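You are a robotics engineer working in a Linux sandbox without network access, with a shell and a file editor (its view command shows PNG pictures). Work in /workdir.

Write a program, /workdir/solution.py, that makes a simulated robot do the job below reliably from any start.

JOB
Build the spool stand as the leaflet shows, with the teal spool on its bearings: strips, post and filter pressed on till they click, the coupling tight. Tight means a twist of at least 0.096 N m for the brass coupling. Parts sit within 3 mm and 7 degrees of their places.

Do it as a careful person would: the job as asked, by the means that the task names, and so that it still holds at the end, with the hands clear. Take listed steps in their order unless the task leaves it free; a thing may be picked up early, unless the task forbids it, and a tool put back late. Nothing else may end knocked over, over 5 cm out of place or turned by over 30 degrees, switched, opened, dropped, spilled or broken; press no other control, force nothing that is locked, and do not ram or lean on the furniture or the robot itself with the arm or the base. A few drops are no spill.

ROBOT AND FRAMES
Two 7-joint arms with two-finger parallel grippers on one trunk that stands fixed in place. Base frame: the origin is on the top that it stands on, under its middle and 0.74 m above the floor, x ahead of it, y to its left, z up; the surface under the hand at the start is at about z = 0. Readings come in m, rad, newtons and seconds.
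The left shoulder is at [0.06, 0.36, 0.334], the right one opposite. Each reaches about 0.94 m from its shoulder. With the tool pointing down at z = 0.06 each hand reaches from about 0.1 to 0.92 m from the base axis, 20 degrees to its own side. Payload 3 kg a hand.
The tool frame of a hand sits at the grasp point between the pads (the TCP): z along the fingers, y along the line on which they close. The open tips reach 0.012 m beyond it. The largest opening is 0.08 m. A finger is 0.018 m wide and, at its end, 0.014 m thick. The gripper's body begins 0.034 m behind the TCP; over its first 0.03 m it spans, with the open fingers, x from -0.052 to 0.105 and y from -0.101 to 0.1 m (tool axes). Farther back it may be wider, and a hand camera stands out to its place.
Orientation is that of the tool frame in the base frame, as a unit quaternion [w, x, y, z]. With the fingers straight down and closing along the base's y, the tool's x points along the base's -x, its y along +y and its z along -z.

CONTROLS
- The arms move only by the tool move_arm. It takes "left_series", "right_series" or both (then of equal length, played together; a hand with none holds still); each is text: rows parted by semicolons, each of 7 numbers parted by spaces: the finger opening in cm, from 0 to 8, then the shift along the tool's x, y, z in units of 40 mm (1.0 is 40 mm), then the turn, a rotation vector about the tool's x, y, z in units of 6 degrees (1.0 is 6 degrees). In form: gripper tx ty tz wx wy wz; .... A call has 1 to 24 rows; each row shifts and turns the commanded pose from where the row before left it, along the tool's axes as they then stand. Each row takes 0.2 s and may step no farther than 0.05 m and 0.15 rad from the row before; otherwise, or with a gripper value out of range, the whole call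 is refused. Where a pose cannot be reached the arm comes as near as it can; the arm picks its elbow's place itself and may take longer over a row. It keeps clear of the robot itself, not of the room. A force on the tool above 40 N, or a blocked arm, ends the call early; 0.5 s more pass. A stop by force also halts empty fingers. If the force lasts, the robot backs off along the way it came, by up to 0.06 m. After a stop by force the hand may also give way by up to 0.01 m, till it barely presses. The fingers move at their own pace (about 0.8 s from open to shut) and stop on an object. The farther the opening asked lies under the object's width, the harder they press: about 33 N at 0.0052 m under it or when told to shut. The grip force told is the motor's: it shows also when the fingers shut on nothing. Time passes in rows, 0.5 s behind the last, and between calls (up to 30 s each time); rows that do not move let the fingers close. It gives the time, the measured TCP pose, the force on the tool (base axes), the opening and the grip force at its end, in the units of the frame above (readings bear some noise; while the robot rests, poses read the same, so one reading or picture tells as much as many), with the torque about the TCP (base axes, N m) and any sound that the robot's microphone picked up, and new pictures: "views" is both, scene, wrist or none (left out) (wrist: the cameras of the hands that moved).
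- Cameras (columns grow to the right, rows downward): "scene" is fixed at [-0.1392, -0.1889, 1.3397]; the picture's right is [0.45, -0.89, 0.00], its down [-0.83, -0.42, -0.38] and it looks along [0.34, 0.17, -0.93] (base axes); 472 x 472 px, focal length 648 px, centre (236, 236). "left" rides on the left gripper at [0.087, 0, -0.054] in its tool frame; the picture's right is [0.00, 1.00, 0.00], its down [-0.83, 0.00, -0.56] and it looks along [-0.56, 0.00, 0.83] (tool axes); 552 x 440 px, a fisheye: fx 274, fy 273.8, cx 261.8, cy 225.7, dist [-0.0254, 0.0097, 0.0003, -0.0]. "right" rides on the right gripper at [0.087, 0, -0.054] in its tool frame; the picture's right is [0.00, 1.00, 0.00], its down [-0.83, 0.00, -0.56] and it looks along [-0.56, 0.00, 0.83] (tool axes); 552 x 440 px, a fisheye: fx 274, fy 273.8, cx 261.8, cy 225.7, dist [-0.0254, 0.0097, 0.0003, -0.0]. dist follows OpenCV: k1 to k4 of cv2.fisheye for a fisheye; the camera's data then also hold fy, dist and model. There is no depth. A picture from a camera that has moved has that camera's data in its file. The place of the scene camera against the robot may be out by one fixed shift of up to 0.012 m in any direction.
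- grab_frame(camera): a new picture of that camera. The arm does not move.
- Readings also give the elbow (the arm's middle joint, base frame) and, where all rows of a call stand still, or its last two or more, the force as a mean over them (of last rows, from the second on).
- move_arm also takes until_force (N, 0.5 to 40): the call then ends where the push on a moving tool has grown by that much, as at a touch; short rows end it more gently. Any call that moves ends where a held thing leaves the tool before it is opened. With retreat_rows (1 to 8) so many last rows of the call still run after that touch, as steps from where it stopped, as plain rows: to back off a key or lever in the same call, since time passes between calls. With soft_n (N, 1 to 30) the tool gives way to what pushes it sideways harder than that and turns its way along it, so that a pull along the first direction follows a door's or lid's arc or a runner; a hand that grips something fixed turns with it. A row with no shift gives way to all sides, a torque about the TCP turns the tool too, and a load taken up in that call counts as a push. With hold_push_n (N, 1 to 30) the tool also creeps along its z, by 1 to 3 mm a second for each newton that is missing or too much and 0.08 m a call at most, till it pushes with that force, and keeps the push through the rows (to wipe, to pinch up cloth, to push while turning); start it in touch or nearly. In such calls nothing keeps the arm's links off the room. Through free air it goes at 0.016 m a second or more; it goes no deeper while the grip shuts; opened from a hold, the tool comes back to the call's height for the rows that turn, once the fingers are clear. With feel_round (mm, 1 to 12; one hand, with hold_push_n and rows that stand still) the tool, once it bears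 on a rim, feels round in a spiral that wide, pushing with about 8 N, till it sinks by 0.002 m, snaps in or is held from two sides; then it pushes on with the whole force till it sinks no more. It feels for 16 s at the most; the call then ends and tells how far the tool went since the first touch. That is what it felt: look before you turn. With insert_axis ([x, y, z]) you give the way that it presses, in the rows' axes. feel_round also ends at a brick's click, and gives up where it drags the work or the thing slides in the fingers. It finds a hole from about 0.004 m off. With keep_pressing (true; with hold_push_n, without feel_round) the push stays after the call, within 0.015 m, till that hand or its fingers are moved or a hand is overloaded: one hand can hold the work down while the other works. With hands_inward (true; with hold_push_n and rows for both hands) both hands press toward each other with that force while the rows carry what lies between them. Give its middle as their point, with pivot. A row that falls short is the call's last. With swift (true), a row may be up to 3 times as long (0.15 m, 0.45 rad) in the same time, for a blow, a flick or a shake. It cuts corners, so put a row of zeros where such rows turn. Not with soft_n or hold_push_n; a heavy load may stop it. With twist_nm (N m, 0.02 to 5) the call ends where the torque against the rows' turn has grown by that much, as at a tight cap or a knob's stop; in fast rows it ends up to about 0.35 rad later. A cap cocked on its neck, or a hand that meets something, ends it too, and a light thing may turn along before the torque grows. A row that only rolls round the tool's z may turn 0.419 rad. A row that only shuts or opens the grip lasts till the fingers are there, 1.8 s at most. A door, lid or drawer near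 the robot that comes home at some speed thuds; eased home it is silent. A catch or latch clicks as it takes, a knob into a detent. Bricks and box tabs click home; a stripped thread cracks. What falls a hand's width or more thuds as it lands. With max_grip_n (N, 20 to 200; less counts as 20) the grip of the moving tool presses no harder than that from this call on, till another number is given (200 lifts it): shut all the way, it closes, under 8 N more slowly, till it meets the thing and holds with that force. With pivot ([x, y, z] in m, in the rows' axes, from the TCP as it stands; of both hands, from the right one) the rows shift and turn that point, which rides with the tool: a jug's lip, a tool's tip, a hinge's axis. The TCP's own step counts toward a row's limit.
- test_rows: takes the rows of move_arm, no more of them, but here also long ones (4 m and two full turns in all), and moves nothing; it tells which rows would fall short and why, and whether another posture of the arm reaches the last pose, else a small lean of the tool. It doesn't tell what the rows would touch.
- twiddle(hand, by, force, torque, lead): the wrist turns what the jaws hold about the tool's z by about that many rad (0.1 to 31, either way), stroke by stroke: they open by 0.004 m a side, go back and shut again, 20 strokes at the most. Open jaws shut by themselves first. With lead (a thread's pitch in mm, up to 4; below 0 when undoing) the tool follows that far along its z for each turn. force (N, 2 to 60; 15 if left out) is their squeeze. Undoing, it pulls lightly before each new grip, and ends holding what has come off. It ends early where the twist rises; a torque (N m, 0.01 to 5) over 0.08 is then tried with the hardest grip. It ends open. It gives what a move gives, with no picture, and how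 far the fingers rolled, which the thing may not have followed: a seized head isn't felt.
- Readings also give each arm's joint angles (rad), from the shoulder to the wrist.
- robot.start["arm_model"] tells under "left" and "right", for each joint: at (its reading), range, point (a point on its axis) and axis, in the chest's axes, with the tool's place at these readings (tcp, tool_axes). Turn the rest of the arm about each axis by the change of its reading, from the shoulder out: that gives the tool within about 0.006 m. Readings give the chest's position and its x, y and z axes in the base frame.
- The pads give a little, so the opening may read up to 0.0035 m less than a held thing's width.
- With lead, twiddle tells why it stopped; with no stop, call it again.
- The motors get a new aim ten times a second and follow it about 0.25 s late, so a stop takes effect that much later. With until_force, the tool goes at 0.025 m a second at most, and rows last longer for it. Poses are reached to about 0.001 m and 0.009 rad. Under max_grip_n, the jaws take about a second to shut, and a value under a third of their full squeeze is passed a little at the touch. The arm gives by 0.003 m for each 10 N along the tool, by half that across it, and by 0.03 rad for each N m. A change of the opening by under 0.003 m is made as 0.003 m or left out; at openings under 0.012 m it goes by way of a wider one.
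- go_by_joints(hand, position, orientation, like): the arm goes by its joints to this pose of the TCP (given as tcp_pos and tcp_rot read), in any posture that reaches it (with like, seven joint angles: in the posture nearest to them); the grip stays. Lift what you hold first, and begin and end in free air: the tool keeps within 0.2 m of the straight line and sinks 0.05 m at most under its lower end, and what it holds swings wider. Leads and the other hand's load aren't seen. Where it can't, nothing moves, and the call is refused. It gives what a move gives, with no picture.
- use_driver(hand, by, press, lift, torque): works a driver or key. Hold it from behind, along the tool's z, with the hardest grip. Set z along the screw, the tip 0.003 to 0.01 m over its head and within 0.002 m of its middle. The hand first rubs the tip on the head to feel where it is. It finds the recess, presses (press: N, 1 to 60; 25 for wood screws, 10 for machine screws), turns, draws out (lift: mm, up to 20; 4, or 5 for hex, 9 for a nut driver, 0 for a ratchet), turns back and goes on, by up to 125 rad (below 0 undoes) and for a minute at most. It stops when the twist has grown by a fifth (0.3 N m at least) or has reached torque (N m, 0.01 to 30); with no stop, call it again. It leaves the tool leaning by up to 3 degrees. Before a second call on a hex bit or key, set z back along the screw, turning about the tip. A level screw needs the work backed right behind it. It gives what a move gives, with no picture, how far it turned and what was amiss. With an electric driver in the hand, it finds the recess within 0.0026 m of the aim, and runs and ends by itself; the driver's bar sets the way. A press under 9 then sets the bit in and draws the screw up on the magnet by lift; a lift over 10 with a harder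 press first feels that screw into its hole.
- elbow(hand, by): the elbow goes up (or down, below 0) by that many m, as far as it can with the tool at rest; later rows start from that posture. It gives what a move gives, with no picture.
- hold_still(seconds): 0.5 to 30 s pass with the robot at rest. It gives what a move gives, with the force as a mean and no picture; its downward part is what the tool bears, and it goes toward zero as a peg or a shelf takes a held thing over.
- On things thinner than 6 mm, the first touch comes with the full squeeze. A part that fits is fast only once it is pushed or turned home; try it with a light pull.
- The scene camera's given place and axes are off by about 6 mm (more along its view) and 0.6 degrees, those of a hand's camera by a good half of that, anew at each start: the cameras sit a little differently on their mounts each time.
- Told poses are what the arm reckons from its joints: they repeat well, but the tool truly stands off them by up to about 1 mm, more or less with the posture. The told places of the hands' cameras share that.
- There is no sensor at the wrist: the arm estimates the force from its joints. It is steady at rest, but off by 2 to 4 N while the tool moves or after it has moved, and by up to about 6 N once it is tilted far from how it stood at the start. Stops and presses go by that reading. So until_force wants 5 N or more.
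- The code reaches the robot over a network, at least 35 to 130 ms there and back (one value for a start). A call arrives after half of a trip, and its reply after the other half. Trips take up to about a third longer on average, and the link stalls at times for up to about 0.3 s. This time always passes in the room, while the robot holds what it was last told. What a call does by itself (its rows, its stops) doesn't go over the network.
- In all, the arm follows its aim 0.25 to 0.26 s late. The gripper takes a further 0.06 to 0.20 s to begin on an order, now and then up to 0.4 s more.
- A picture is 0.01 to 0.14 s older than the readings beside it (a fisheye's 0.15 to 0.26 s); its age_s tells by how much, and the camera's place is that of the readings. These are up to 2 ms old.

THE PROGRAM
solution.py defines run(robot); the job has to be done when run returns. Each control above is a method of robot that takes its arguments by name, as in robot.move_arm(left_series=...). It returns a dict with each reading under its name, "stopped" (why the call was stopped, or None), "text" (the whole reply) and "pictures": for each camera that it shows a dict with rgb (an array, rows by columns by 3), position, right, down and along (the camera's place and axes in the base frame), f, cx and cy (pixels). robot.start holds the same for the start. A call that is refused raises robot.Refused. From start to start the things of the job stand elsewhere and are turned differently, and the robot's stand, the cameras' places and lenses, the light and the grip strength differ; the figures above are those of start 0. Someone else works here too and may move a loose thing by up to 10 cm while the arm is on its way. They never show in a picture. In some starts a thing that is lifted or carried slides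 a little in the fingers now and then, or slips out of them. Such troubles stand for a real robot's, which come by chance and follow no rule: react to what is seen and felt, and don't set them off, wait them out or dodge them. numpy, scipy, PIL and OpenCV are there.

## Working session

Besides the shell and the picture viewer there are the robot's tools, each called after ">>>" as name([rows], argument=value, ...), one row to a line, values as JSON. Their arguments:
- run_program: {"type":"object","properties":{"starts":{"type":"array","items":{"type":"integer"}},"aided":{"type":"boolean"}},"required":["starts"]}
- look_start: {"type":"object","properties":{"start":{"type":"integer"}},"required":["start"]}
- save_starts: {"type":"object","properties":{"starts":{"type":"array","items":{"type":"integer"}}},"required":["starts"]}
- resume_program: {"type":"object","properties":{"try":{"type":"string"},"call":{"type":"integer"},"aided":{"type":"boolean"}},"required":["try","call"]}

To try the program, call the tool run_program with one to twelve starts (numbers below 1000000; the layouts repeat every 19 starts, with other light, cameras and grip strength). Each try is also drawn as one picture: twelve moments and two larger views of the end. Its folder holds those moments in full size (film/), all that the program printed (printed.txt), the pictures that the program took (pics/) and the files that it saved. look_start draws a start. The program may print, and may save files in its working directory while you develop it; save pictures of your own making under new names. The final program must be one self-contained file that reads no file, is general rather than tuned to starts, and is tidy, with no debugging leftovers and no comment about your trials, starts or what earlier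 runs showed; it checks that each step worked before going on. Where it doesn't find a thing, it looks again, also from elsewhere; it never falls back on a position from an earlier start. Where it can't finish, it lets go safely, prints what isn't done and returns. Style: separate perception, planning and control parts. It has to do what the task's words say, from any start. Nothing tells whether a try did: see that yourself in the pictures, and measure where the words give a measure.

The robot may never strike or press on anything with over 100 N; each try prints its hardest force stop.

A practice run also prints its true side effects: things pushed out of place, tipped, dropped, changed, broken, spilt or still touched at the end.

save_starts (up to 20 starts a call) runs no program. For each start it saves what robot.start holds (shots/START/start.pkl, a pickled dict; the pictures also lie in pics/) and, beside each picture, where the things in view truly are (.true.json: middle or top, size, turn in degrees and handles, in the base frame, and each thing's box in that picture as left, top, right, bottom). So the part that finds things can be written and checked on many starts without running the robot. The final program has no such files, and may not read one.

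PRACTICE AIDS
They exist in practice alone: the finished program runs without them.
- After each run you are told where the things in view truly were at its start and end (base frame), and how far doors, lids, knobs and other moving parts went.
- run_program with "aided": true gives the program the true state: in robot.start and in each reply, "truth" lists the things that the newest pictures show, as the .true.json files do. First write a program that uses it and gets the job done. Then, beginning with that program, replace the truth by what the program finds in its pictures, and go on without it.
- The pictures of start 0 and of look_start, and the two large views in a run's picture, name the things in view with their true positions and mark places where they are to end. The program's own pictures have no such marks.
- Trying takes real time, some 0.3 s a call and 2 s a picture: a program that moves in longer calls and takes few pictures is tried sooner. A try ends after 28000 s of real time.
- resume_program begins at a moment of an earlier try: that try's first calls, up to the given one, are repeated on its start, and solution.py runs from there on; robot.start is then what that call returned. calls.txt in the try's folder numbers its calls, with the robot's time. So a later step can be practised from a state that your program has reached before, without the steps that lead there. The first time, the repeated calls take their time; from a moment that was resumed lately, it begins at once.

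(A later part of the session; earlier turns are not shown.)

```bash
cd /workdir; cat dev/src/45_grasps.py dev/src/65_crew.py; cat dev/harness.py; cat dev/load.py
```

```text
# ======================================================================================
# Planning: grasps and seats
# ======================================================================================

X, Y, Z = np.eye(3)


class Grasp:
    """Where the tool is in a part's own frame, how wide the part is there, and how far the fingers open for it."""

    def __init__(self, tip, approach, camera, width, tilt=0.0, spare=8.0):
        """tip: the deepest point of the finger tips, in mm. A tilt above zero, in degrees, raises the camera."""
        raised = 9 * MM * abs(np.sin(tilt * DEG))
        square = from_axes(np.cross(approach, camera), approach, np.multiply(tip, MM))
        self.pose = square @ shift(z=-raised) @ turn(y=tilt * DEG) @ shift(z=-TIP)
        self.width, self.opening, self.tilt, self.camera = width * MM, min(width + spare, 80) * MM, tilt, camera
        self.settled = self                             # the grasp that it becomes as the fingers shut
        self.risk = max(abs(tilt) - 24, 0) / 20         # a cost for how little of the pads it uses

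    def hand(self, opening):
        return (PALM + WRIST + finger_boxes(opening)).moved(self.pose)


def either_way(tip, approach, camera, width, skew=0, tilts=(0, 20, -20, -28, 40), spare=8):
    """The grasp with the camera on either side, at several tilts, and turned about the approach by up to skew degrees."""
    grasps = []
    for s, tilt in itertools.product((1, -1), tilts):
        square = Grasp(tip, approach, s * camera, width, tilt, spare)
        grasps.append(square)
        for angle in [sign * angle * DEG for sign in (1, -1) for angle in range(12, skew + 1, 12)]:
            across = (width + 20 * abs(np.sin(angle))) / np.cos(angle)
            grasps.append(Grasp(tip, approach, apply(turn(*approach * angle), s * camera), width, tilt, across - width + spare))
            grasps[-1].settled, grasps[-1].risk = square, square.risk + 3 * abs(angle) * (1 + 3 * square.risk)
    return grasps


def spins(count):
    return [turn(z=2 * np.pi * k / count) for k in range(count)]


class Handling:
    """The grasps of a kind of part, and the turns that leave it the same.

    A hold is one with which it can be fitted, and a pick one from which the other hand can take it with a hold.
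    A spare grasp only serves to lift it to another place, and a slide to move it there on the table.
    """

    def __init__(self, symmetries, holds, picks=(), spares=(), slides=()):
        self.symmetries, self.holds = symmetries, holds
        self.picks, self.spares, self.slides = list(picks), list(spares), list(slides)


def room_between(pick, hold, tool=None, slack=0.0):
    """The room between the bodies of two hands on one part; none if their fingers meet. tool: where the pick truly is."""
    giver = pick.hand(pick.opening).moved(np.eye(4) if tool is None else tool @ inverse(pick.pose))
    gaps = giver.gaps(hold.hand(hold.opening))
    room = min(gaps[:-4].min(), gaps[:, :-4].min())
    return room if gaps.min() + slack > 1.5 * MM and room + slack > 6 * MM else 0


STROKE = np.pi / 3      # by how much the coupling is turned at a time
STRIP_PITCH = 6.5       # by how many degrees a strip is held up at one end while its other end goes on

HANDLING = {
    "base": Handling([UPRIGHT], [], slides=either_way((0, 91.2, 6.5), -Z, X, 9.6, tilts=(0, 12, -12), spare=6)
                     + [grasp for y in (15, 48, -75) for grasp in either_way((0, y, BASE_TOP), -Z, Y, 0, tilts=(0, -20), spare=56)]),
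    "frame": Handling([UPRIGHT], [Grasp((0, 1, 4), -Y, s * X, 8, tilt, 7) for s in (1, -1) for tilt in (0, 15, -15)],
                      [Grasp((0, -9.5, 9.5), -Z, -Y, 28, tilt) for tilt in (-10, -20, -30)]
                      + either_way((0, -38, 5.3), -ON_PINS[2, :3], ON_PINS[1, :3], 60, tilts=(0, -15, -28, 20))
                      + either_way((0, -21, 4), Y, X, 8, tilts=(0, 20)),
                      either_way((0, -9.5, 9.5), -Z, Y, 28, 12, (0, 20, -20)) + either_way((0, -10.75, 1.2), -Z, X, 48.5, 12)),
    "bearing": Handling([spin @ face for face in (UPRIGHT, UPSIDE_DOWN) for spin in spins(12)],
                        [Grasp((0, -10, -4.8), -Y, -Z, 22, tilt, 6) for tilt in (-20, -30)],
                        [Grasp((0, 0, -2.7), -Z, s * X, 22, tilt, 6) for s in (1, -1) for tilt in (0, -12, -24)],
                        either_way((0, 0, -2.7), -Z, X, 22, tilts=(20, 35))),
    "strip": Handling(spins(2), [Grasp((end * 42, 6.5, 4.5), -Y, s * end * X, 9, -s * (lean + STRIP_PITCH), 7)
                                 for end in (1, -1) for s in (1, -1) for lean in (0, 12, 24)],
                      [Grasp((s * x, 0, 4.5 - 3.3 * up), -up * Z, s * X, 28, tilt)
                       for s in (1, -1) for x in (0, 30) for tilt in (0, -15, -28) for up in (1, -1)],
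                      [grasp for x in (0, 30) for up in (1, -1)
                       for grasp in either_way((x, 0, 4.5 - 3.3 * up), -up * Z, X, 28, tilts=(0, 20, 35))],
                      [Grasp((0, 0, 4.5 + 4.5 * up), -up * Z, Y, 0, tilt, 50) for tilt in (0, -15, 15) for up in (1, -1)]),
    "post": Handling(spins(2), [Grasp((0, 0, 52), -Z, s * X, 20, tilt) for s in (1, -1) for tilt in (0, 15)],
                     [Grasp(24 * Z - 7 * up, -up, -Z, width, tilt) for tilt in (0, -15, -28) for up, width in ((Y, 26), (X, 20))],
                     [grasp for z in (20, 48) for up, width in ((Y, 26), (X, 20))
                      for grasp in either_way(z * Z - 7 * up, -up, Z, width, 36)]),
    "coupling": Handling(spins(6), [Grasp((0, 0, 6.5), -Z, X, 18)],
                         [Grasp((0, -7, -4), -Y, -Z, 20.8, tilt) for tilt in (-10, -20)] + [Grasp((0, 0, 4.5), Z, X, 18, 20)],
                         either_way((0, -7, 7), -Y, Z, 20.8, 24) + either_way((0, -7, 11.5), -Y, X, 23, 12)),
    "filter": Handling(spins(12), [Grasp((0, 0, 12), -Z, X, 22)],
                       [Grasp((0, -8, 0), -Y, -Z, 22, tilt) for tilt in (-10, -20)] + [Grasp((0, 0, 10), Z, X, 22, 30)],
                       either_way((0, -8, 11), -Y, Z, 22, 24) + either_way((0, -8, 14), -Y, X, 28, 12)),
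    "spool": Handling([UPRIGHT], [Grasp((0, 46, 0), -Y, s * X, 56, tilt, 16) for s in (1, -1) for tilt in (0, 20)]),
}


def strip_end(hold):
    """The end of the strip at which a hold is."""
    return np.sign(hold.pose[0, 3])


def pinches(end):
    """Grasps, in a frame's axes, that take frame and strip together over the pin at that end."""
    grasps = []
    for s, lean in itertools.product((1, -1), (20, 30, 42, 52)):
        grasps.append(Grasp((0, 0, 0), -Y, s * end * X, 27, -s * lean, 14))
        grasps[-1].pose = shift(end * 43 * MM, 2 * MM, 15 * MM) @ pose_of(grasps[-1].pose[:3, :3]) @ shift(z=-3 * MM)
    return grasps


def over_strip(hold, height, out):
    """The tool, in a frame's axes, over the end of the strip that was held; height of its tips and place across in mm."""
    end = strip_end(hold)
    tilt = np.sign(hold.tilt) * max(abs(hold.tilt), 12)
    return Grasp((end * 38, height, out), -Y, hold.camera, 27, tilt).pose


class Seat:
    """Where a part belongs on its carrier, and the way there: offsets in the carrier's axes, in mm, the farthest first."""

    def __init__(self, step, carrier, pose, *way):
        self.step, self.name, self.carrier, self.pose, self.way = step, step[0], carrier, pose, np.array(way) * MM

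    def at(self, offset=(0, 0, 0)):
        """The part's pose in the base frame when it stands off its place by that much."""
        return self.carrier.pose() @ shift(*offset) @ self.pose


# The leaflet's steps: the kind of part, and where there are several, the side of the base and the end of the frame.
STEPS = ([("frame", side) for side in (1, -1)] + [("bearing", side, end) for side in (1, -1) for end in (1, -1)]
         + [("strip", side) for side in (1, -1)] + [("post",), ("coupling",), ("filter",), ("spool",)])


def seat_of(cell, step):
    """The seat of a step whose carrier is in place."""
    name, side, end = (*step, 0, 0)[:3]
    if name == "frame":
        attitude = turn(z=np.pi * (side < 0)) @ from_axes(Z, X, ((SLOT_X - PLATE / 2) * MM, 0, PIN_HEIGHT * MM))
        return Seat(step, cell.base, shift(y=SLOT_Y * MM) @ attitude, (0, 0, 70), (0, 0, 0))
    if name == "bearing":
        pose = shift(end * PIN_X * MM, 0, 13 * MM) @ turn(y=np.pi)
        return Seat(step, cell.fitted["frame", side], pose, (0, 50, 19), (0, 0, 19), (0, 0, 0))
    if name == "strip":
        return Seat(step, cell.fitted["frame", side], shift(z=RIB_TOP * MM), (0, 55, 14), (0, 0, 12), (0, 0, 6))
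    if name == "post":
        return Seat(step, cell.base, shift(0, SOCKET_Y * MM, 3.5 * MM), (0, 0, 65), (0, 0, 0))
    if name == "coupling":
        return Seat(step, cell.fitted["post",], shift(z=POST_TOP * MM), (0, 0, 50), (0, 0, 0))
    if name == "filter":
        return Seat(step, cell.fitted["coupling",], shift(z=16 * MM), (0, 0, 45), (0, 0, 0))
    return Seat(step, cell.base, shift(0, SLOT_Y * MM, 116 * MM) @ from_axes(Z, X), (0, 0, 55), (0, 0, 0))


def pitched(hold):
    """The turn of a strip about its far hole that lifts the end which is held."""
    end = strip_end(hold)
    return shift(-end * PIN_X * MM) @ turn(z=end * STRIP_PITCH * DEG) @ shift(end * PIN_X * MM)


# ======================================================================================
# Control: both arms in the cell
# ======================================================================================

# Spreads of a part between the pads: just gripped, measured, and after it has slid.
GRIPPED = (2, 0.4, 2, 1.5, 4, 1.5)
HELD = (0.5, 0.2, 0.5, 1, 1.5, 1)
SLIPPED = (6, 1, 6, 2, 15, 6)


class Crew:
    """Both arms and their cameras, with what is known of the cell."""

    def __init__(self, robot):
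        self.link = Link(robot)
        self.arms = {side: Arm(self.link, side) for side in SIDES}
        self.kinematics = {side: arm.kinematics for side, arm in self.arms.items()}
        self.homes = {side: arm.joints for side, arm in self.arms.items()}
        self.rng = np.random.default_rng(0)
        self.waiting_postures = {side: waiting_postures(self.kinematics[side], self.rng) for side in SIDES}
        self.troubles = 0       # how often the task at hand has failed
        self.forget()

    def forget(self):
        self.lenses = {side: Guess(LENS, (5, 0.6)) for side in SIDES}
        self.cell = Cell({side: arm.pose for side, arm in self.arms.items()})

    def note_troubles(self, troubles):
        """The more often a task has failed, the more readily it is tried in other ways."""
        self.troubles = troubles
        for side, kinematics in self.kinematics.items():
            kinematics.whim, kinematics.taste = 0.7 * troubles, self.rng.normal(size=7)
            kinematics.shunned = kinematics.shunned + [self.arms[side].pose] if troubles > 1 else []

    def tools(self, trusted=None):
        """Where the hands are told to be; a fit leaves the trusted one there and takes all else from it."""
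        return {side: Guess(arm.pose, (0, 0) if side == trusted else (1.2, 0.15) if trusted else (0.4, 0.08))
                for side, arm in self.arms.items()}

    def look(self, *sides, trusted=None):
        """New views from these hands, taken once the arms have come to rest."""
        self.link.call("hold_still", seconds=0.5)
        tools, openings = self.tools(trusted), {side: arm.opening for side, arm in self.arms.items()}
        return [View(self.link.call("grab_frame", camera=side)["pictures"][side], side, self.lenses[side], tools, openings)
                for side in sides]

    def clearance(self, side, opening=None):
        """The clearance of an arm as if the other were not there. A hand with a load keeps low over the open table."""
        cell, opening, part = self.cell, opening or self.arms[side].opening, self.cell.held_by(side)
        if not part:
            return Clearance(self.kinematics[side], opening, cell.obstacles())
        air = cell.open_air + np.array([[-0.02], [0.02]]) * self.troubles
        return Clearance(self.kinematics[side], opening, cell.obstacles(), part.shape.boxes.moved(part.place.pose), air)

    def route(self):
        """An empty route that starts where the arms are."""
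        joints = {side: arm.joints for side, arm in self.arms.items()}
        return Route({side: self.clearance(side) for side in SIDES}, joints, self.waiting_postures, self.rng)

    def go(self, route):
        if not route:
            raise Trouble("the arms find no free way")
        for side, postures, straight in route.moves:
            if straight:
                self.arms[side].reach(self.kinematics[side].tool(postures[-1]), step=0.03)
            else:
                self.arms[side].swing(postures)

    def travel(self, side, line):
        """Brings an arm to the start of a line."""
        self.go(self.route().to(side, line.first, then=line.postures))

    def go_and_look(self, side, target, distances, slants, penalty):
        """Takes a camera to where it has the target in sight; tells whether there is such a place."""
        postures = plan_looks(self.clearance(side), viewpoints(target, distances, slants), penalty, self.arms[side].joints)
        route = first_of(self.route().to(side, posture) for posture in itertools.islice(postures, 0, 15, 3))
        if route:
            self.go(route)
        return bool(route)

    def sight(self, sides, parts, trusted):
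        """Takes pictures and corrects the places of the parts by them; those that lie or are held have to be there."""
        views = self.look(*sides, trusted=trusted)
        loose = {part: SLIPPED if part.carrier else np.maximum(NUDGED, part.spread) for part in parts if not isinstance(part.carrier, Part)}
        edges = track(views, parts, self.cell.parts, loose)
        for part in loose:
            part.doubt(*HELD if part.carrier else part.spread)
            if agreement(edges, part) < (0.3 * in_sight(edges, part) if part.carrier else 0.4):
                raise Trouble(f"the {part.name} is not where it should be")
        return views


# ---- dev harness ----
import pickle, time, os, traceback
np.set_printoptions(precision=3, suppress=True, linewidth=170)
_log = None
CALLS = [0]; TROUBLES = [0]; MAX_TROUBLES = 6
def log(*a):
    global _log
    if _log is None: _log = open('log.txt', 'w')
    print(f"[{CALLS[0]}]", *a, file=_log, flush=True)
exec(open('/workdir/dev/dbg.py').read())
_call = Link.call
def _logged(self, name, **kw):
    try:
        r = _call(self, name, **kw)
    except Trouble as t:
        log('REFUSED', name, t, {k: np.round(v, 3) if isinstance(v, list) else v for k, v in kw.items()}, [np.round(self.readings[s + '_joint angles'], 2) for s in SIDES]); raise
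    CALLS[0] += 1
    if name not in ('grab_frame', 'hold_still'):
        sd = kw.get('hand') or ('left' if 'left_series' in kw else 'right')
        extra = [l for l in r['text'].split('\n') if l and not l.startswith(('left_', 'right_', 'clock', 'chest', 'truth', 'head', 'stopped')) and 'joints allow' not in l]
        opts = {k: v for k, v in kw.items() if k not in ('left_series', 'right_series', 'position', 'orientation', 'like', 'hand')}
        miss = np.abs(np.array(r[sd + '_joint angles']) - kw['like']).max() if 'like' in kw else 0
        log(f"  t={r['clock']:.1f}", name[:4], sd[0], np.round(np.array(r[sd + '_tcp_pos']) / MM, 1), 'F', np.round(r[sd + '_wrist_force'], 1), f"w{r[sd + '_gripper_width'] / MM:.1f} g{r[sd + '_grasp_force']:.0f}", opts or '', f"miss{miss:.2f}" if miss > 0.1 else '', r['stopped'] or '', *extra)
    return r
Link.call = _logged
_look = Crew.look
def _looked(self, *sides, **kw):
    V = _look(self, *sides, **kw)
    for v in V:
        v.tag = f"{CALLS[0]:04d}_{v.side}"
    return V
Crew.look = _looked
_View = View.__init__
def _vinit(self, picture, *a):
    _View(self, picture, *a); self.picture = picture
View.__init__ = _vinit
def dump_views(name, V, crew):
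    pickle.dump(dict(S=[dict(pic=v.picture, side=v.side, tools={s: t.prior for s, t in v.tools.items()}, openings=v.openings) for v in V], state=state_of(crew)), open(name + '.pkl', 'wb'))
def save_im(name, im): cv2.imwrite(name + '.png', np.ascontiguousarray(im[..., ::-1]))
def state_of(crew):
    c = crew.cell
    return dict(le=c.left_edge, fe=c.far_edge, fx=(c.fixtures.poses, c.fixtures.halves), calls=CALLS[0], fitted={k: c.parts.index(p) for k, p in c.fitted.items()}, stands2=[(c.parts.index(p) if p in c.parts else None, b.poses, b.halves) for p, b in c.stands.items()], leans=[p.spread is LEANING for p in c.parts], hints=c.hints, workplace=c.workplace, done=c.done, troubles=crew.troubles, ways={s: a.way_out for s, a in crew.arms.items()},
                origins=[p.origin and (p.origin[0].side, all_grasps(p).index(p.origin[0].grasp), p.origin[1]) for p in c.parts],
                priors=[p.place.prior for p in c.parts], grasps=[p.grasp and all_grasps(p).index(p.grasp) for p in c.parts], rng=pickle.dumps(crew.rng),
                parts=[(p.kind.name, c.parts.index(p.carrier) if isinstance(p.carrier, Body) else p.carrier, p.place.pose, p.place.spread) for p in c.parts],
                lenses={s: (l.pose, l.spread) for s, l in crew.lenses.items()}, arms={s: (a.aim, a.grip) for s, a in crew.arms.items()},
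                readings={k: v for k, v in crew.link.readings.items() if k not in ('pictures', 'truth')})
def checkpoint(crew, name):
    pickle.dump(state_of(crew), open(f'ck_{name}.pkl', 'wb')); log('CHECKPOINT', name)
def restored(robot, path):
    d = pickle.load(open(path, 'rb'))
    robot_start = dict(d['readings']); robot_start.update(robot.start)
    class R:
        start = robot_start
        def __getattr__(self, k): return getattr(robot, k)
    crew = Crew(R()); restore_state(crew, d); CALLS[0] = d['calls']
    for s, (aim, grip) in d['arms'].items(): crew.arms[s].aim, crew.arms[s].grip = aim, grip
    return crew
def guarded(body):
    def run(robot):
        box = {}
        try:
            body(robot, box)
        except Exception as e:
            log(traceback.format_exc()); print('failed:', e)
            if 'crew' in box: checkpoint(box['crew'], 'fail')
    return run
_fit = fit
SAVE_FITS = [True]
def fit(views, bodies, others=(), reaches=(9, 5, 2.5, 2)):
    edges = _fit(views, bodies, others, reaches)
    import inspect
    who = [f.function for f in inspect.stack()[1:4]]
    if SAVE_FITS[0] and not {'find', 'find_leaflet', 'candidates', 'has_gone', 'follow_base', 'find_on_seat'} & set(who) and 0 < len(views) <= 4 and 'revise' not in who and all(hasattr(v, 'tag') for v in views):
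        os.makedirs('fits', exist_ok=True)
        for v in views:
            try: save_im('fits/' + v.tag, draw(v, edges, 560))
            except Exception as e: log('draw', e)
        pickle.dump(dict(S=[dict(pic=v.picture, side=v.side, tools={s: t.prior for s, t in v.tools.items()}, openings=v.openings) for v in views], state=state_of(CREW[0]), truth=CREW[0].link.readings.get('truth')), open('fits/' + views[-1].tag + '.pkl', 'wb'))
        log('   fit', *[f"{getattr(b, 'name', '?')[:2]} {agreement(edges, b):.2f} n{sum(len(e.index) for e in edges if e.body is b)} {np.round(b.place.offset() / np.repeat([MM, DEG], 3), 1) if b.name != 'bearing' or b.carrier in SIDES or len(bodies) == 1 else ''}" for b in bodies if hasattr(b, 'name')], *[s[0] + str(np.round(t.offset()[:3] / MM, 1)) for s, t in views[-1].tools.items() if t.spread.max() > 1e-6 and len(views) > 1])
    return edges
CREW = [None]
_Crew = Crew.__init__
def _cinit(self, robot):
    _Crew(self, robot); CREW[0] = self
Crew.__init__ = _cinit

NAMES = dict(base='stand base', frame='side frame', bearing='ball bearing', strip='cover strip', post='guide post', coupling='brass coupling', filter='dust filter', spool='teal')
_sight = Crew.sight
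def _sighted(self, sides, parts, trusted):
    V = _sight(self, sides, parts, trusted); T = self.link.readings.get('truth'); out = []
    for p in parts if T else ():
        m = p.middle(V[0].tools); c = [np.array(t['centre']) for t in T if NAMES[p.name] in t['name']]
        if c: out.append(f"{p.name}{np.round((m - min(c, key=lambda x: np.linalg.norm(x - m))) / MM, 1)}")
    if out: log('   err', *out)
    return V
Crew.sight = _sighted
def traced(name):
    f = globals()[name]
    def g(*a, **k):
        log('>>', name, *[getattr(x, 'step', None) or getattr(x, 'name', None) or (x if isinstance(x, (tuple, str)) else '') or (f"{x.side} tilt{x.grasp.tilt} c{x.cost:.1f}" if isinstance(x, Pick) else f"tilt{x.tilt} {np.round(x.pose[:3, 3] / MM)}" if isinstance(x, Grasp) else '') for x in a[1:]])
        if name == 'back_off' and TROUBLES[0] >= MAX_TROUBLES and len(CREW[0].cell.done) < 12: raise SystemError('early stop')
        if name in ('do_step', 'place_base', 'back_off'): checkpoint(CREW[0], f'{CALLS[0]:04d}')
        try: return f(*a, **k)
        except Trouble as t:
            if not getattr(t, 'told', 0): t.told = 1; TROUBLES[0] += 1; log('TROUBLE', t, '@', '<'.join(f'{x.name}:{x.lineno}' for x in traceback.extract_tb(t.__traceback__)[::-1] if x.name not in ('g', '_logged', '_sighted')))
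            raise
    globals()[name] = g
for _n in 'do_step place_base back_off review nudge pick_up lay slide hand_over put_back take_stock look_at'.split(): traced(_n)
_revise = revise
def revise(cell, views, place):
    if views: dump_views('rev_' + views[-1].tag, views, CREW[0])
    b = cell.base.pose(); _revise(cell, views, place); log('   revise base', pp(inverse(b) @ cell.base.pose()))
_bring = Job.bring
def _brought(self):
    checkpoint(self.crew, f'{CALLS[0]:04d}'); log('>> bring', self.seat.step, self.arm.side, f'tilt{self.fitting.hold.tilt} c{self.fitting.cost:.1f}'); _bring(self)
Job.bring = _brought
_lose = Cell.lose
def _lost(self, part, near): log('LOSE', part.name, np.round(near, 3)); _lose(self, part, near)
Cell.lose = _lost
_enter = Cell.enter
def _entered(self, kind, pose, leans=False): log("enter", kind.name, "mid", np.round(apply(pose, kind.shape.middle), 3), "up", np.round(pose[2, :3], 2), "LEANS" * int(leans)); return _enter(self, kind, pose, leans)
Cell.enter = _entered
_run = run
def run(robot):
    import glob
    global Crew, take_stock
    t0 = time.time()
    if robot.start['clock'] > 0:
        me = os.getcwd().rsplit('_start', 1)[1]
        for f in sorted(glob.glob(f'/workdir/runs/*_start{me}/ck_[0-9]*.pkl'), reverse=True):
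            r = pickle.load(open(f, 'rb'))['readings']
            if -0.3 < robot.start['clock'] - r['clock'] < 31 and max(np.abs(np.subtract(r[s + '_tcp_pos'], robot.start[s + '_tcp_pos'])).max() for s in SIDES) < 2e-3: break
        else: return print('no checkpoint', robot.start['clock'])
        crew = restored(robot, f); log('from', f); crew.was_troubled = crew.troubles and 'back_off' in open(os.path.dirname(f) + '/log.txt').read().split('CHECKPOINT ' + f[-8:-4])[0][-200:]
        Crew = lambda robot: crew
        def take_stock(crew):
            if crew.was_troubled or any(a.way_out for a in crew.arms.values()): persist(crew, recover)
    try: _run(robot)
    except Exception as e:
        log(traceback.format_exc()); print('crashed:', repr(e))
    checkpoint(CREW[0], f'{CALLS[0]:04d}'); log('END', len(CREW[0].cell.done), f'{time.time() - t0:.0f}s'); print('done', len(CREW[0].cell.done), 'calls', CALLS[0])
import glob,pickle,json,time,sys
sys.path.insert(0,'/workdir/dev')
for _f in sorted(glob.glob('/workdir/dev/src/*.py')): exec(compile(open(_f).read(),_f,'exec'))
np.set_printoptions(precision=3,suppress=True,linewidth=170)
from vis import wr,grid,gain
def start(i): return pickle.load(open(f'/workdir/shots/{i}/start.pkl','rb'))
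def truth(i):
    out=[]
    for c in ('scene','left','right'):
        for t in json.load(open(f'/workdir/shots/{i}/pics/000_{c}.true.json'))['things']:
            if not any(o['name']==t['name'] and o['centre']==t['centre'] for o in out): out.append(t)
    return out
exec(open('/workdir/dev/dbg.py').read())
def offline(path):
    d=pickle.load(open(path,'rb'))
    class R: start=d['readings']
    crew=Crew(R()); restore_state(crew,d)
    for s,(aim,grip) in d['arms'].items(): crew.arms[s].aim,crew.arms[s].grip=aim,grip
    return crew
def run_views(run, names, spread=(0.4, 0.08)):
    """Views from a run's pics folder; the other hand is taken to be far away."""
    from PIL import Image
    S = []
    for n in names:
        j = json.load(open(f'/workdir/runs/{run}/pics/{n}.json')); j['rgb'] = np.array(Image.open(f'/workdir/runs/{run}/pics/{n}.png').convert('RGB'))
        side = n.split('_')[1]; cam = pose_of(np.stack([j['right'], j['down'], j['along']], 1), j['position'])
        S.append(dict(pic=j, side=side, tools={side: cam @ inverse(LENS), OTHER[side]: shift(-1, 0, 2)}, openings={s: 0.08 for s in SIDES}))
    return mkviews(S, None, spread)[0]
```

```bash
cd /workdir; cat dev/dbg.py | head -80; ls runs/078_start36/*.pkl | tr '\n' ' '; grep ">>\|TROUBLE\|LOSE\|enter" runs/078_start36/log.txt | grep -v "look_at\|back_off" | cut -c1-220; cat /tmp/v.py
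```

```text
def told_lens(pic, tool):
    return inverse(tool) @ pose_of(np.stack([pic['right'],pic['down'],pic['along']],1), pic['position'])
def draw(view, edges, zoom=2, box=None, pad=25):
    im=np.clip(view.image*110,0,255).astype(np.uint8)
    es=[e for e in edges if e.view is view]
    if box is None and es:
        P=np.vstack([view.project(e.points()) for e in es]); lo=np.maximum(P.min(0)-pad,0).astype(int); hi=np.minimum(P.max(0)+pad,view.size).astype(int)
    elif box is None: lo,hi=np.zeros(2,int),view.size
    else: lo,hi=np.array(box[:2]),np.array(box[2:])
    if zoom>20: zoom=zoom/max(hi-lo)
    im=cv2.resize(im[lo[1]:hi[1],lo[0]:hi[0]],None,fx=zoom,fy=zoom,interpolation=cv2.INTER_CUBIC)
    for e in es:
        P=view.project(e.points()); ok=e.agreeing()
        for p,f,o,c in zip(P,e.found,ok,e.contrast):
            a=((p-lo+.5)*zoom-.5); b=((f-lo+.5)*zoom-.5)
            if c>MIN_CONTRAST: cv2.line(im,tuple((a*16).astype(int)),tuple((b*16).astype(int)),(255,255,0),1,cv2.LINE_AA,4)
            cv2.circle(im,tuple((a*16).astype(int)),18,(0,255,0) if o else (255,0,0),-1,cv2.LINE_AA,4)
    return im
def pp(T): return f"[{T[0,3]/MM:7.2f} {T[1,3]/MM:7.2f} {T[2,3]/MM:7.2f}] r{np.round(rotvec(T)/DEG,2)}"
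def off(g): o=g.offset(); return f"{np.round(o[:3]/MM,2)}mm {np.round(o[3:]/DEG,2)}deg"
def mkviews(S, lens=None, spread=(0.4,0.08)):
    lens=lens or {s:Guess(LENS,(5,0.6)) for s in SIDES}
    return [View(s['pic'],s['side'],lens[s['side']],{k:Guess(T,spread) for k,T in s['tools'].items()},s['openings']) for s in S],lens
def show(v): return np.clip(v.image*110,0,255).astype(np.uint8)
def cell_of(i):
    d=pickle.load(open('/workdir/data/cells.pkl','rb'))[i]
    c=Cell({'left':np.eye(4)}); c.left_edge,c.far_edge,c.fixtures=d['le'],d['fe'],Boxes(*d['fx']); [c.enter(KINDS[k],T if k!='spool' or T[1,2]<0 else T@turn(y=np.pi)) for k,T in d['parts']]
    set_air(c); return c
def set_air(c):
    sp=[P for b in c.stands.values() for P,h in zip(b.poses,b.halves) if h[0]>.04]
    if sp: c.open_air=np.array([(0.16,sp[0][1,3]+0.06,0),(apply(c.fixtures.poses[0],c.fixtures.halves[0]*(0,-1,1))[0]-0.02,c.left_edge-0.08,0.3)])
def all_grasps(p): h = HANDLING[p.name]; return h.holds + h.picks + h.spares + h.slides
def restore_state(crew, d):
    c = crew.cell
    if 'rng' in d: crew.rng = pickle.loads(d['rng'])
    c.left_edge, c.far_edge, c.fixtures = d['le'], d['fe'], Boxes(*d['fx'])
    c.parts = [Part(KINDS[k], T) for k, _, T, _ in d['parts']]
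    for p, (_, car, T, sp) in zip(c.parts, d['parts']):
        p.carrier = c.parts[car] if isinstance(car, int) else car; p.place.spread = sp
    if 'fitted' in d:
        c.fitted = {k: c.parts[i] for k, i in d['fitted'].items()}; c.stands = {c.parts[i] if i is not None else k: Boxes(P, h) for k, (i, P, h) in enumerate(d['stands2'])} if 'stands2' in d else {0: Boxes(*d['stands'])}; [setattr(p, 'spread', LEANING) for p, l in zip(c.parts, d.get('leans', ())) if l]; c.hints = d['hints']; c.workplace = d.get('workplace')
        for p, g, pr in zip(c.parts, d['grasps'], d['priors']):
            p.grasp = None if g is None else all_grasps(p)[g]; p.place.prior = pr
        for k, p in c.fitted.items():
            keep = p.place.pose; prior = p.place.prior; c.seat(p, seat_of(c, k)); p.place.pose = keep
            if p.name != 'frame': p.place.prior = prior
    set_air(c)
    if 'done' in d:
        import types
        c.done = d['done']; crew.troubles = d['troubles']
        for p, o in zip(c.parts, d['origins']): p.origin = o and (types.SimpleNamespace(side=o[0], grasp=all_grasps(p)[o[1]]), o[2])
        for s, w in d['ways'].items() if hasattr(crew, 'arms') else (): crew.arms[s].way_out = w
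    for s, (T, sp) in d['lenses'].items(): crew.lenses[s] = Guess(T, (0, 0)); crew.lenses[s].spread = sp
def load_views(path, spread=(0.4,0.08)):
    d = pickle.load(open(path, 'rb'))
    class C: pass
    crew = C(); crew.cell = Cell({'left': np.eye(4)}); crew.lenses = {}
    restore_state(crew, d['state'])
    return crew, mkviews(d['S'], crew.lenses, spread)[0]
runs/078_start36/ck_0045.pkl runs/078_start36/ck_0064.pkl runs/078_start36/ck_0078.pkl runs/078_start36/ck_0117.pkl runs/078_start36/ck_0147.pkl runs/078_start36/ck_0169.pkl runs/078_start36/ck_0210.pkl runs/078_start36/ck_0285.pkl runs/078_start36/ck_0312.pkl runs/078_start36/ck_0334.pkl runs/078_start36/ck_0382.pkl runs/078_start36/ck_0429.pkl runs/078_start36/ck_0468.pkl runs/078_start36/ck_0516.pkl runs/078_start36/ck_0552.pkl runs/078_start36/ck_0591.pkl runs/078_start36/ck_0604.pkl runs/078_start36/rev_0078_left.pkl runs/078_start36/rev_0184_right.pkl runs/078_start36/rev_0210_right.pkl runs/078_start36/rev_0364_left.pkl runs/078_start36/rev_0382_left.pkl runs/078_start36/rev_0574_left.pkl runs/078_start36/rev_0591_left.pkl runs/078_start36/rev_0604_left.pkl [0] >> take_stock
[15] enter base mid [0.334 0.35  0.007] up [-0. -0.  1.] 
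[15] enter spool mid [0.383 0.109 0.084] up [ 0.  1. -0.] 
[15] enter frame mid [0.351 0.506 0.012] up [0. 0. 1.] 
[15] enter frame mid [0.213 0.499 0.012] up [ 0. -0.  1.] 
[15] enter strip mid [0.477 0.521 0.005] up [-0. -0.  1.] 
[15] enter strip mid [0.42  0.514 0.005] up [-0. -0.  1.] 
[45] enter post mid [0.531 0.687 0.01 ] up [0. 1. 0.] 
[45] enter bearing mid [0.311 0.212 0.015] up [-0.  0.  1.] 
[45] enter bearing mid [0.353 0.211 0.015] up [-0.  0.  1.] 
[45] enter bearing mid [0.269 0.214 0.015] up [-0.  0.  1.] 
[45] enter bearing mid [0.227 0.215 0.014] up [-0.  0.  1.] 
[45] enter filter mid [0.169 0.705 0.011] up [0. 1. 0.] 
[45] enter coupling mid [0.175 0.301 0.009] up [-0.  1. -0.] 
[45] >> place_base
[45] >> slide base left tilt-20 c0.0 
[64] >> nudge coupling
[64] TROUBLE no hand can get at the coupling @ nudge:2435
[64] >> review
[78] >> do_step ('frame', 1)
[78] >> pick_up frame left tilt-20 c1.6
[93] >> hand_over frame tilt15 [ 3. 15.  4.]
[117] >> bring ('frame', 1) right tilt15 c0.4
[147] >> do_step ('frame', -1)
[147] >> pick_up frame left tilt-28 c1.9
[169] >> lay frame 
[169] TROUBLE the arms find no free way @ go:2238<travel:2247<lay:2405
[169] >> review
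[210] >> do_step ('frame', -1)
[210] >> put_back frame
[210] >> lay frame 
[223] >> pick_up frame left tilt-28 c0.9
[237] >> lay frame 
[246] >> pick_up frame left tilt-30 c0.4
[262] >> hand_over frame tilt0 [ 0. 13.  4.]
[285] >> bring ('frame', -1) right tilt0 c0.2
[312] >> do_step ('bearing', 1, 1)
[312] >> pick_up bearing right tilt-24 c0.1
[331] >> hand_over bearing tilt-20 [ 0.  4. -9.]
[334] TROUBLE the right hand is shut and empty @ check_grip:2098<swing:2171<go:2243<hand_over:2465
[334] LOSE bearing [0.364 0.218 0.127]
[335] >> review
[364] enter bearing mid [0.332 0.215 0.015] up [ 0.   1.  -0.1] LEANS
[382] >> do_step ('bearing', 1, 1)
[382] >> pick_up bearing right tilt0 c0.5
[403] >> hand_over bearing tilt-20 [ 0.  4. -9.]
[429] >> bring ('bearing', 1, 1) left tilt-20 c1.5
[468] >> do_step ('bearing', 1, -1)
[468] >> pick_up bearing right tilt0 c0.6
[490] >> hand_over bearing tilt-20 [ 0.  4. -9.]
[516] >> bring ('bearing', 1, -1) left tilt-20 c0.5
[552] >> do_step ('bearing', -1, 1)
[552] TROUBLE no hand can get at the bearing @ take:2563<fetch:2573<do_step:2901
[552] >> review
[591] >> do_step ('bearing', -1, 1)
[591] >> nudge bearing
[591] TROUBLE no hand can get at the bearing @ nudge:2435
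[591] >> review
[604] >> do_step ('bearing', -1, 1)
[604] TROUBLE no hand can get at the bearing @ take:2563<fetch:2573<do_step:2901
exec(open('dev/load.py').read())
ims=[]
for n in sys.argv[2:]:
    crew,V=load_views(glob.glob(f'runs/{sys.argv[1]}/rev_{n}_*.pkl')[0])
    d=pickle.load(open(glob.glob(f'runs/{sys.argv[1]}/rev_{n}_*.pkl')[0],'rb'))
    for s in d['S']: ims.append(cv2.resize(gain(s['pic']['rgb']) if 0 else s['pic']['rgb'],(460,367)))
while len(ims)%3: ims.append(ims[0]*0)
wr('a.png',np.vstack([np.hstack(ims[k:k+3]) for k in range(0,len(ims),3)]))
```

```bash
cd /workdir; cat dev/src/20_fit.py | sed -n 1,281p
```

```text
# ======================================================================================
# Perception: fitting shapes to pictures
# ======================================================================================

MIN_CONTRAST = 0.06     # the least step of a key that counts as an edge, in units of the table's brightness
EDGE_BIAS = 0.4         # by how many pixels all edges of a body may seem to lie too far out or in
BRIGHTNESS_KEYS = [COLOURS.index("white"), COLOURS.index("black")]
# For each colour: its hue, how far the hue may differ, and the least saturation.
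HUES = {"blue": (-134, 16, 0.33), "yellow": (46, 10, 0.42), "pink": (-9, 12, 0.35), "brass": (41, 13, 0.33),
        "red": (4, 16, 0.14), "teal": (175, 16, 0.3), "orange": (30, 10, 0.3)}


class Guess:
    """A pose that a fit may shift, and turn about its pivot; the spread (mm and degrees, in its carrier's axes) tells how readily."""

    def __init__(self, pose, spread, pivot=(0, 0, 0)):
        self.pose, self.prior, self.pivot = pose, pose, pivot
        self.spread = np.maximum(np.repeat(spread, 6 // len(spread)) * np.repeat([MM, DEG], 3), 1e-7)

    def offset(self):
        return np.r_[apply(self.pose - self.prior, self.pivot), rotvec(self.pose[:3, :3] @ self.prior[:3, :3].T)]

    def change(self, step):
        pivot = apply(self.pose, self.pivot)
        self.pose = shift(*pivot + step[:3]) @ turn(*step[3:]) @ shift(*-pivot) @ self.pose


def chained(chain):
    """The poses in the base frame of guesses that each ride on the one before."""
    return list(itertools.accumulate((guess.pose for guess in chain), np.matmul))


class Body:
    """A thing with its place: on the table (no carrier), on another body, or in the hand of that side."""

    def __init__(self, shape, pose, spread=(0, 0), carrier=None):
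        self.shape, self.carrier, self.place = shape, carrier, Guess(pose, spread)

    def chain(self, tools):
        if isinstance(self.carrier, Body):
            return self.carrier.chain(tools) + [self.place]
        return ([tools[self.carrier]] if self.carrier else []) + [self.place]

    def belongs_to(self, other):
        """Whether this is the other body or rides on it."""
        return self is other or isinstance(self.carrier, Body) and self.carrier.belongs_to(other)

    def pose(self, tools=None):
        return chained(self.chain(tools))[-1]

    def middle(self, tools=None):
        return apply(self.pose(tools), self.shape.middle)

    def doubt(self, *spread):
        """Frees the place for the next fit."""
        self.place = Guess(self.place.pose, spread)
        return self


class View:
    """A picture of a hand's camera, with the places of both hands at that moment."""

    def __init__(self, picture, side, lens, tools, openings):
        self.side, self.lens, self.tools, self.openings = side, lens, tools, openings
        self.centre = np.array([picture["cx"], picture["cy"]])
        self.focal = np.array([picture["f"], picture["fy"]])
        self.distortion = np.r_[picture["dist"][::-1], 1]
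        self.image = self.balanced(picture["rgb"])
        self.size = np.array(self.image.shape[1::-1])
        self.keyed = {}
        red, green, blue = cv2.GaussianBlur(self.image, (0, 0), 0.8).transpose(2, 0, 1)
        top, least = np.max([red, green, blue], 0), np.min([red, green, blue], 0)
        self.hue = np.degrees(np.arctan2(np.sqrt(3) * (green - blue), 2 * red - green - blue))
        self.saturation, self.brightness = (top - least) / (top + 0.15), (red + green + blue) / 3

    @staticmethod
    def balanced(rgb):
        """The picture scaled so that its commonest grey, the table's, is one in each colour."""
        image = np.asarray(rgb, np.float32)
        sample = cv2.blur(image, (5, 5))[20:340:6, 70:-70:6].reshape(-1, 3) + 1
        tint = sample / sample.mean(1, keepdims=True)
        grey = np.ones(3)
        for width in (0.3, 0.15, 0.08):
            grey = np.median(tint[np.argsort(np.abs(tint - grey).max(1))[:int(len(tint) * (0.3 + width))]], 0)
        return image / (grey * np.median(sample.mean(1))).astype(np.float32)

    def steadied(self, *spread):
        """A copy whose fits leave this view alone; the spread tells how far its own camera may give."""
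        twin = copy.copy(self)
        twin.tools = {side: Guess(tool.pose, (0, 0)) for side, tool in self.tools.items()}
        twin.lens = Guess(self.lens.pose, spread or (0, 0))
        return twin

    def key(self, colour):
        if colour not in self.keyed:
            self.keyed[colour] = self.image @ np.array(KEYS[colour], np.float32)
        return self.keyed[colour]

    def masks(self, colour):
        """The pixels of that colour, by one or more thresholds."""
        if colour == "white":
            return [(self.brightness > level) & (self.saturation < 0.3) for level in (1.15, 1.35, 1.6)]
        hue, width, saturation = HUES[colour]
        return [(np.abs((self.hue - hue + 180) % 360 - 180) < width) & (self.saturation > saturation)]

    @property
    def chain(self):
        return [self.tools[self.side], self.lens]

    @property
    def camera(self):
        return self.tools[self.side].pose @ self.lens.pose

    def project(self, points):
        local = apply(inverse(self.camera), points)
        radius = np.hypot(local[..., 0], local[..., 1]) + 1e-12
        angle = np.arctan2(radius, local[..., 2])
        bent = angle * np.polyval(self.distortion, np.minimum(angle, 1.5) ** 2)
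        return self.centre + self.focal * local[..., :2] * (bent / radius)[..., None]

    def on_level(self, pixels, height):
        """Where the rays through the pixels meet the level plane at that height."""
        flat = (pixels - self.centre) / self.focal
        bent = angle = np.linalg.norm(flat, axis=-1, keepdims=True)
        for _ in range(3):
            angle = bent / np.polyval(self.distortion, angle ** 2)
        rays = np.concatenate([unit(flat) * np.sin(angle), np.cos(angle)], -1) @ self.camera[:3, :3].T
        eye = self.camera[:3, 3]
        return eye + rays * (height - eye[2]) / np.minimum(rays[..., 2:], -1e-3)

    def shows(self, points):
        """Which points lie in the picture and are not hidden by a hand."""
        pixels = self.project(points)
        inside = ((pixels > 4) & (pixels < self.size - 5)).all(1) & (np.linalg.norm(pixels - self.centre, axis=1) < 268)
        for side, tool in self.tools.items():
            boxes = finger_shadows(self.openings[side]) + (GRIPPER.grown(1.5 * MM) if side == self.side else PALM + WRIST)
            inside[inside] = ~boxes.moved(tool.pose).hide(self.camera[:3, 3], points[inside])
        return inside

    def sample(self, image, pixels):
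        pixels = pixels.astype(np.float32)
        return cv2.remap(image, pixels[..., 0], pixels[..., 1], cv2.INTER_CUBIC, borderMode=cv2.BORDER_REPLICATE)


class Edges:
    """The edge points of one body that should show in one view, and where the picture has them."""

    def __init__(self, view, body, scene, reach):
        """scene: all bodies that may hide it or stand behind it; reach: how far to search, in pixels."""
        self.view, self.body = view, body
        shape, pose, eye = body.shape, body.pose(view.tools), view.camera[:3, 3]
        index, outward = shape.edges_seen_from(apply(inverse(pose), eye))
        points, outward = apply(pose, shape.points[index]), outward @ pose[:3, :3].T
        pixel = np.linalg.norm(points - eye, axis=1, keepdims=True) / view.focal[0]
        beside = points + outward * pixel * 2.5
        keep = view.shows(points - outward * pixel * 1.5)
        keep[keep] = view.shows(beside[keep])
        for other in scene if keep.any() else ():
            kept = index[keep]
            local = inverse(other.pose(view.tools))
            own_eye = apply(local, eye)
            behind = other.shape.hits(own_eye, apply(local, beside[keep]))
            if other is body:
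                alike = ~shape.is_mark[kept, None] & (np.array(shape.piece_colours) >= 0)
                spoilt = other.shape.hits(own_eye, shape.points[kept]).min(1) < 0.995
            else:
                spoilt = np.minimum(behind + 0.08, other.shape.hits(own_eye, apply(local, (2 * points - beside)[keep]))).min(1) < 1
                alike = (other.shape.piece_colours == shape.colours[kept, None]) | np.isin(shape.colours[kept, None], BRIGHTNESS_KEYS)
            keep[keep] = ~(spoilt | (alike & np.isfinite(behind)).any(1))
        self.index, points, outward = index[keep], points[keep], outward[keep]
        if not keep.any():
            return
        pixels = view.project(points)
        along = unit(view.project(points + 1e-4 * shape.tangents[self.index] @ pose[:3, :3].T) - pixels)
        normals = along[:, ::-1] * (1, -1)
        self.normals = normals * np.sign((normals * (view.project(points + 1e-4 * outward) - pixels)).sum(1))[:, None]
        offsets, self.contrast = self.search(pixels, along, reach)
        self.found = pixels + self.normals * offsets[:, None]
        self.rarity = 1 / (0.1 + 1.8 * ((self.normals @ self.normals.T) ** 2).mean(1))     # so that long sides do not outvote the ends

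    def search(self, pixels, along, reach):
        """Along each normal, the place where the colour's key falls most steeply, and by how much it falls."""
        steps = np.arange(-reach - 3, reach + 3.01, 0.5)
        profiles = np.zeros((len(pixels), len(steps)))
        colours = self.body.shape.colours[self.index]
        for colour in np.unique(colours):
            rows = colours == colour
            lines = pixels[rows, None] + self.normals[rows, None] * steps[:, None]
            image = self.view.key(COLOURS[colour])
            profiles[rows] = np.mean([self.view.sample(image, lines + s * along[rows, None]) for s in (-1, 0, 1)], 0)
        slopes = -ndimage.gaussian_filter1d(profiles, 1.6, axis=1, order=1, mode="nearest") * 6
        peaks = (slopes >= np.roll(slopes, 1, 1)) & (slopes > np.roll(slopes, -1, 1)) & (np.abs(steps) <= reach + 0.5)
        best = np.argmax(peaks * slopes * np.exp(-0.7 * (steps / reach) ** 2), 1).clip(1, len(steps) - 2)
        rows = np.arange(len(best))
        before, at, after = (slopes[rows, best + k] for k in (-1, 0, 1))
        offsets = steps[best] + 0.25 * np.clip((after - before) / (2 * at - before - after + 1e-9), -1, 1)
        return offsets, at * peaks[rows, best]

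    def points(self):
        return apply(self.body.pose(self.view.tools), self.body.shape.points[self.index])

    def errors(self):
        return ((self.found - self.view.project(self.points())) * self.normals).sum(1)

    def agreeing(self):
        return (np.abs(self.errors()) < 1.0) & (self.contrast > MIN_CONTRAST)

    def slopes(self):
        """For each guess on which the points' places in the picture hang, how they follow it along their normals."""
        points = self.points()
        moved = self.view.project(points[:, None] + 1e-5 * np.eye(3)) - self.view.project(points)[:, None]
        gradient = (moved * self.normals[:, None]).sum(2) / 1e-5
        for chain, sign in ((self.body.chain(self.view.tools), 1), (self.view.chain, -1)):
            for guess, pose in zip(chain, chained(chain)):
                axes = pose[:3, :3] @ guess.pose[:3, :3].T
                yield guess, sign * np.hstack([gradient @ axes, np.cross(points - apply(pose, guess.pivot), gradient) @ axes])


def fit(views, bodies, others=(), reaches=(9, 5, 2.5, 2)):
    """Adjusts the bodies, the hands and the lenses till the edges match; gives the edges of the last round."""
    scene = list(bodies) + [body for body in others if body not in bodies]
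    for reach in reaches:
        edges = [Edges(view, body, scene, reach) for view in views for body in bodies]
        edges = [e for e in edges if len(e.index)]
        guesses = list({id(g): g for e in edges for g in e.body.chain(e.view.tools) + e.view.chain}.values())
        columns = {id(guess): slice(6 * k, 6 * k + 6) for k, guess in enumerate(guesses)}
        for scale in np.array([0.5, 0.3, 0.2]) * reach if edges else ():
            spread = np.concatenate([guess.spread for guess in guesses])
            normal, pull = np.eye(len(spread)), -np.concatenate([guess.offset() for guess in guesses]) / spread
            for e in edges:
                errors, jacobian = e.errors(), np.zeros((len(e.index), len(spread)))
                for guess, slopes in e.slopes():
                    jacobian[:, columns[id(guess)]] += slopes * guess.spread
                weights = np.clip(e.contrast / (3 * MIN_CONTRAST) - 0.25, 0, 1) / (1 + (errors / scale) ** 2) ** 2
                weights = weights * e.rarity / max(0.8, 0.4 * reach) ** 2
                weighted = (jacobian - weights @ jacobian / (weights.sum() + EDGE_BIAS ** -2)) * weights[:, None]
                normal += weighted.T @ jacobian
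                pull += weighted.T @ errors
            change = np.linalg.solve(normal, pull) * spread
            for guess in guesses:
                guess.change(change[columns[id(guess)]])
    return edges


def agreement(edges, body, least=12):
    """The share of the edge points of the body and its riders that the pictures bear out."""
    marks = np.concatenate([e.agreeing() for e in edges if e.body.belongs_to(body)] + [np.zeros(0)])
    return marks.sum() / max(len(marks), least)


def points_seen(edges, body):
    return sum(len(e.index) for e in edges if e.body.belongs_to(body))


def in_sight(edges, body, least=16):
    return points_seen(edges, body) >= least


def track(views, bodies, others, spreads):
    """Like fit; but a body of the spreads that is not borne out is sought farther off, within its spread.

    A long body that lies about is also sought along its length, where its sides alone would go on matching.
    """
    edges = fit(views, bodies, others)
    for body, spread in spreads.items():
        best, place, group = agreement(edges, body), body.place, [one for one in bodies if one.belongs_to(body)]
        start, size, count = place.prior, np.ptp(body.shape.corners, axis=0), points_seen(edges, body)
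        long = not body.carrier and size.max() > 1.8 * np.median(size)
        for along in (0, 0.03, -0.03, 0.06, -0.06)[:5 if long else 1]:
            if best < 0.72:
                body.place = Guess(start @ shift(*along * (size == size.max())), spread)
                fit([view.steadied() for view in views], group, others, (36, 24, 16, 10, 6, 3))
                trial = fit([view.steadied(0.7, 0.1) for view in views], group, others, (3, 2))
                score = agreement(trial, body, max(12, count * bool(along)))
                if score > best + (0.15 if along else 0.05):
                    best, place = score, body.place
                body.place = place
                edges = fit(views, bodies, others)
    return edges
```

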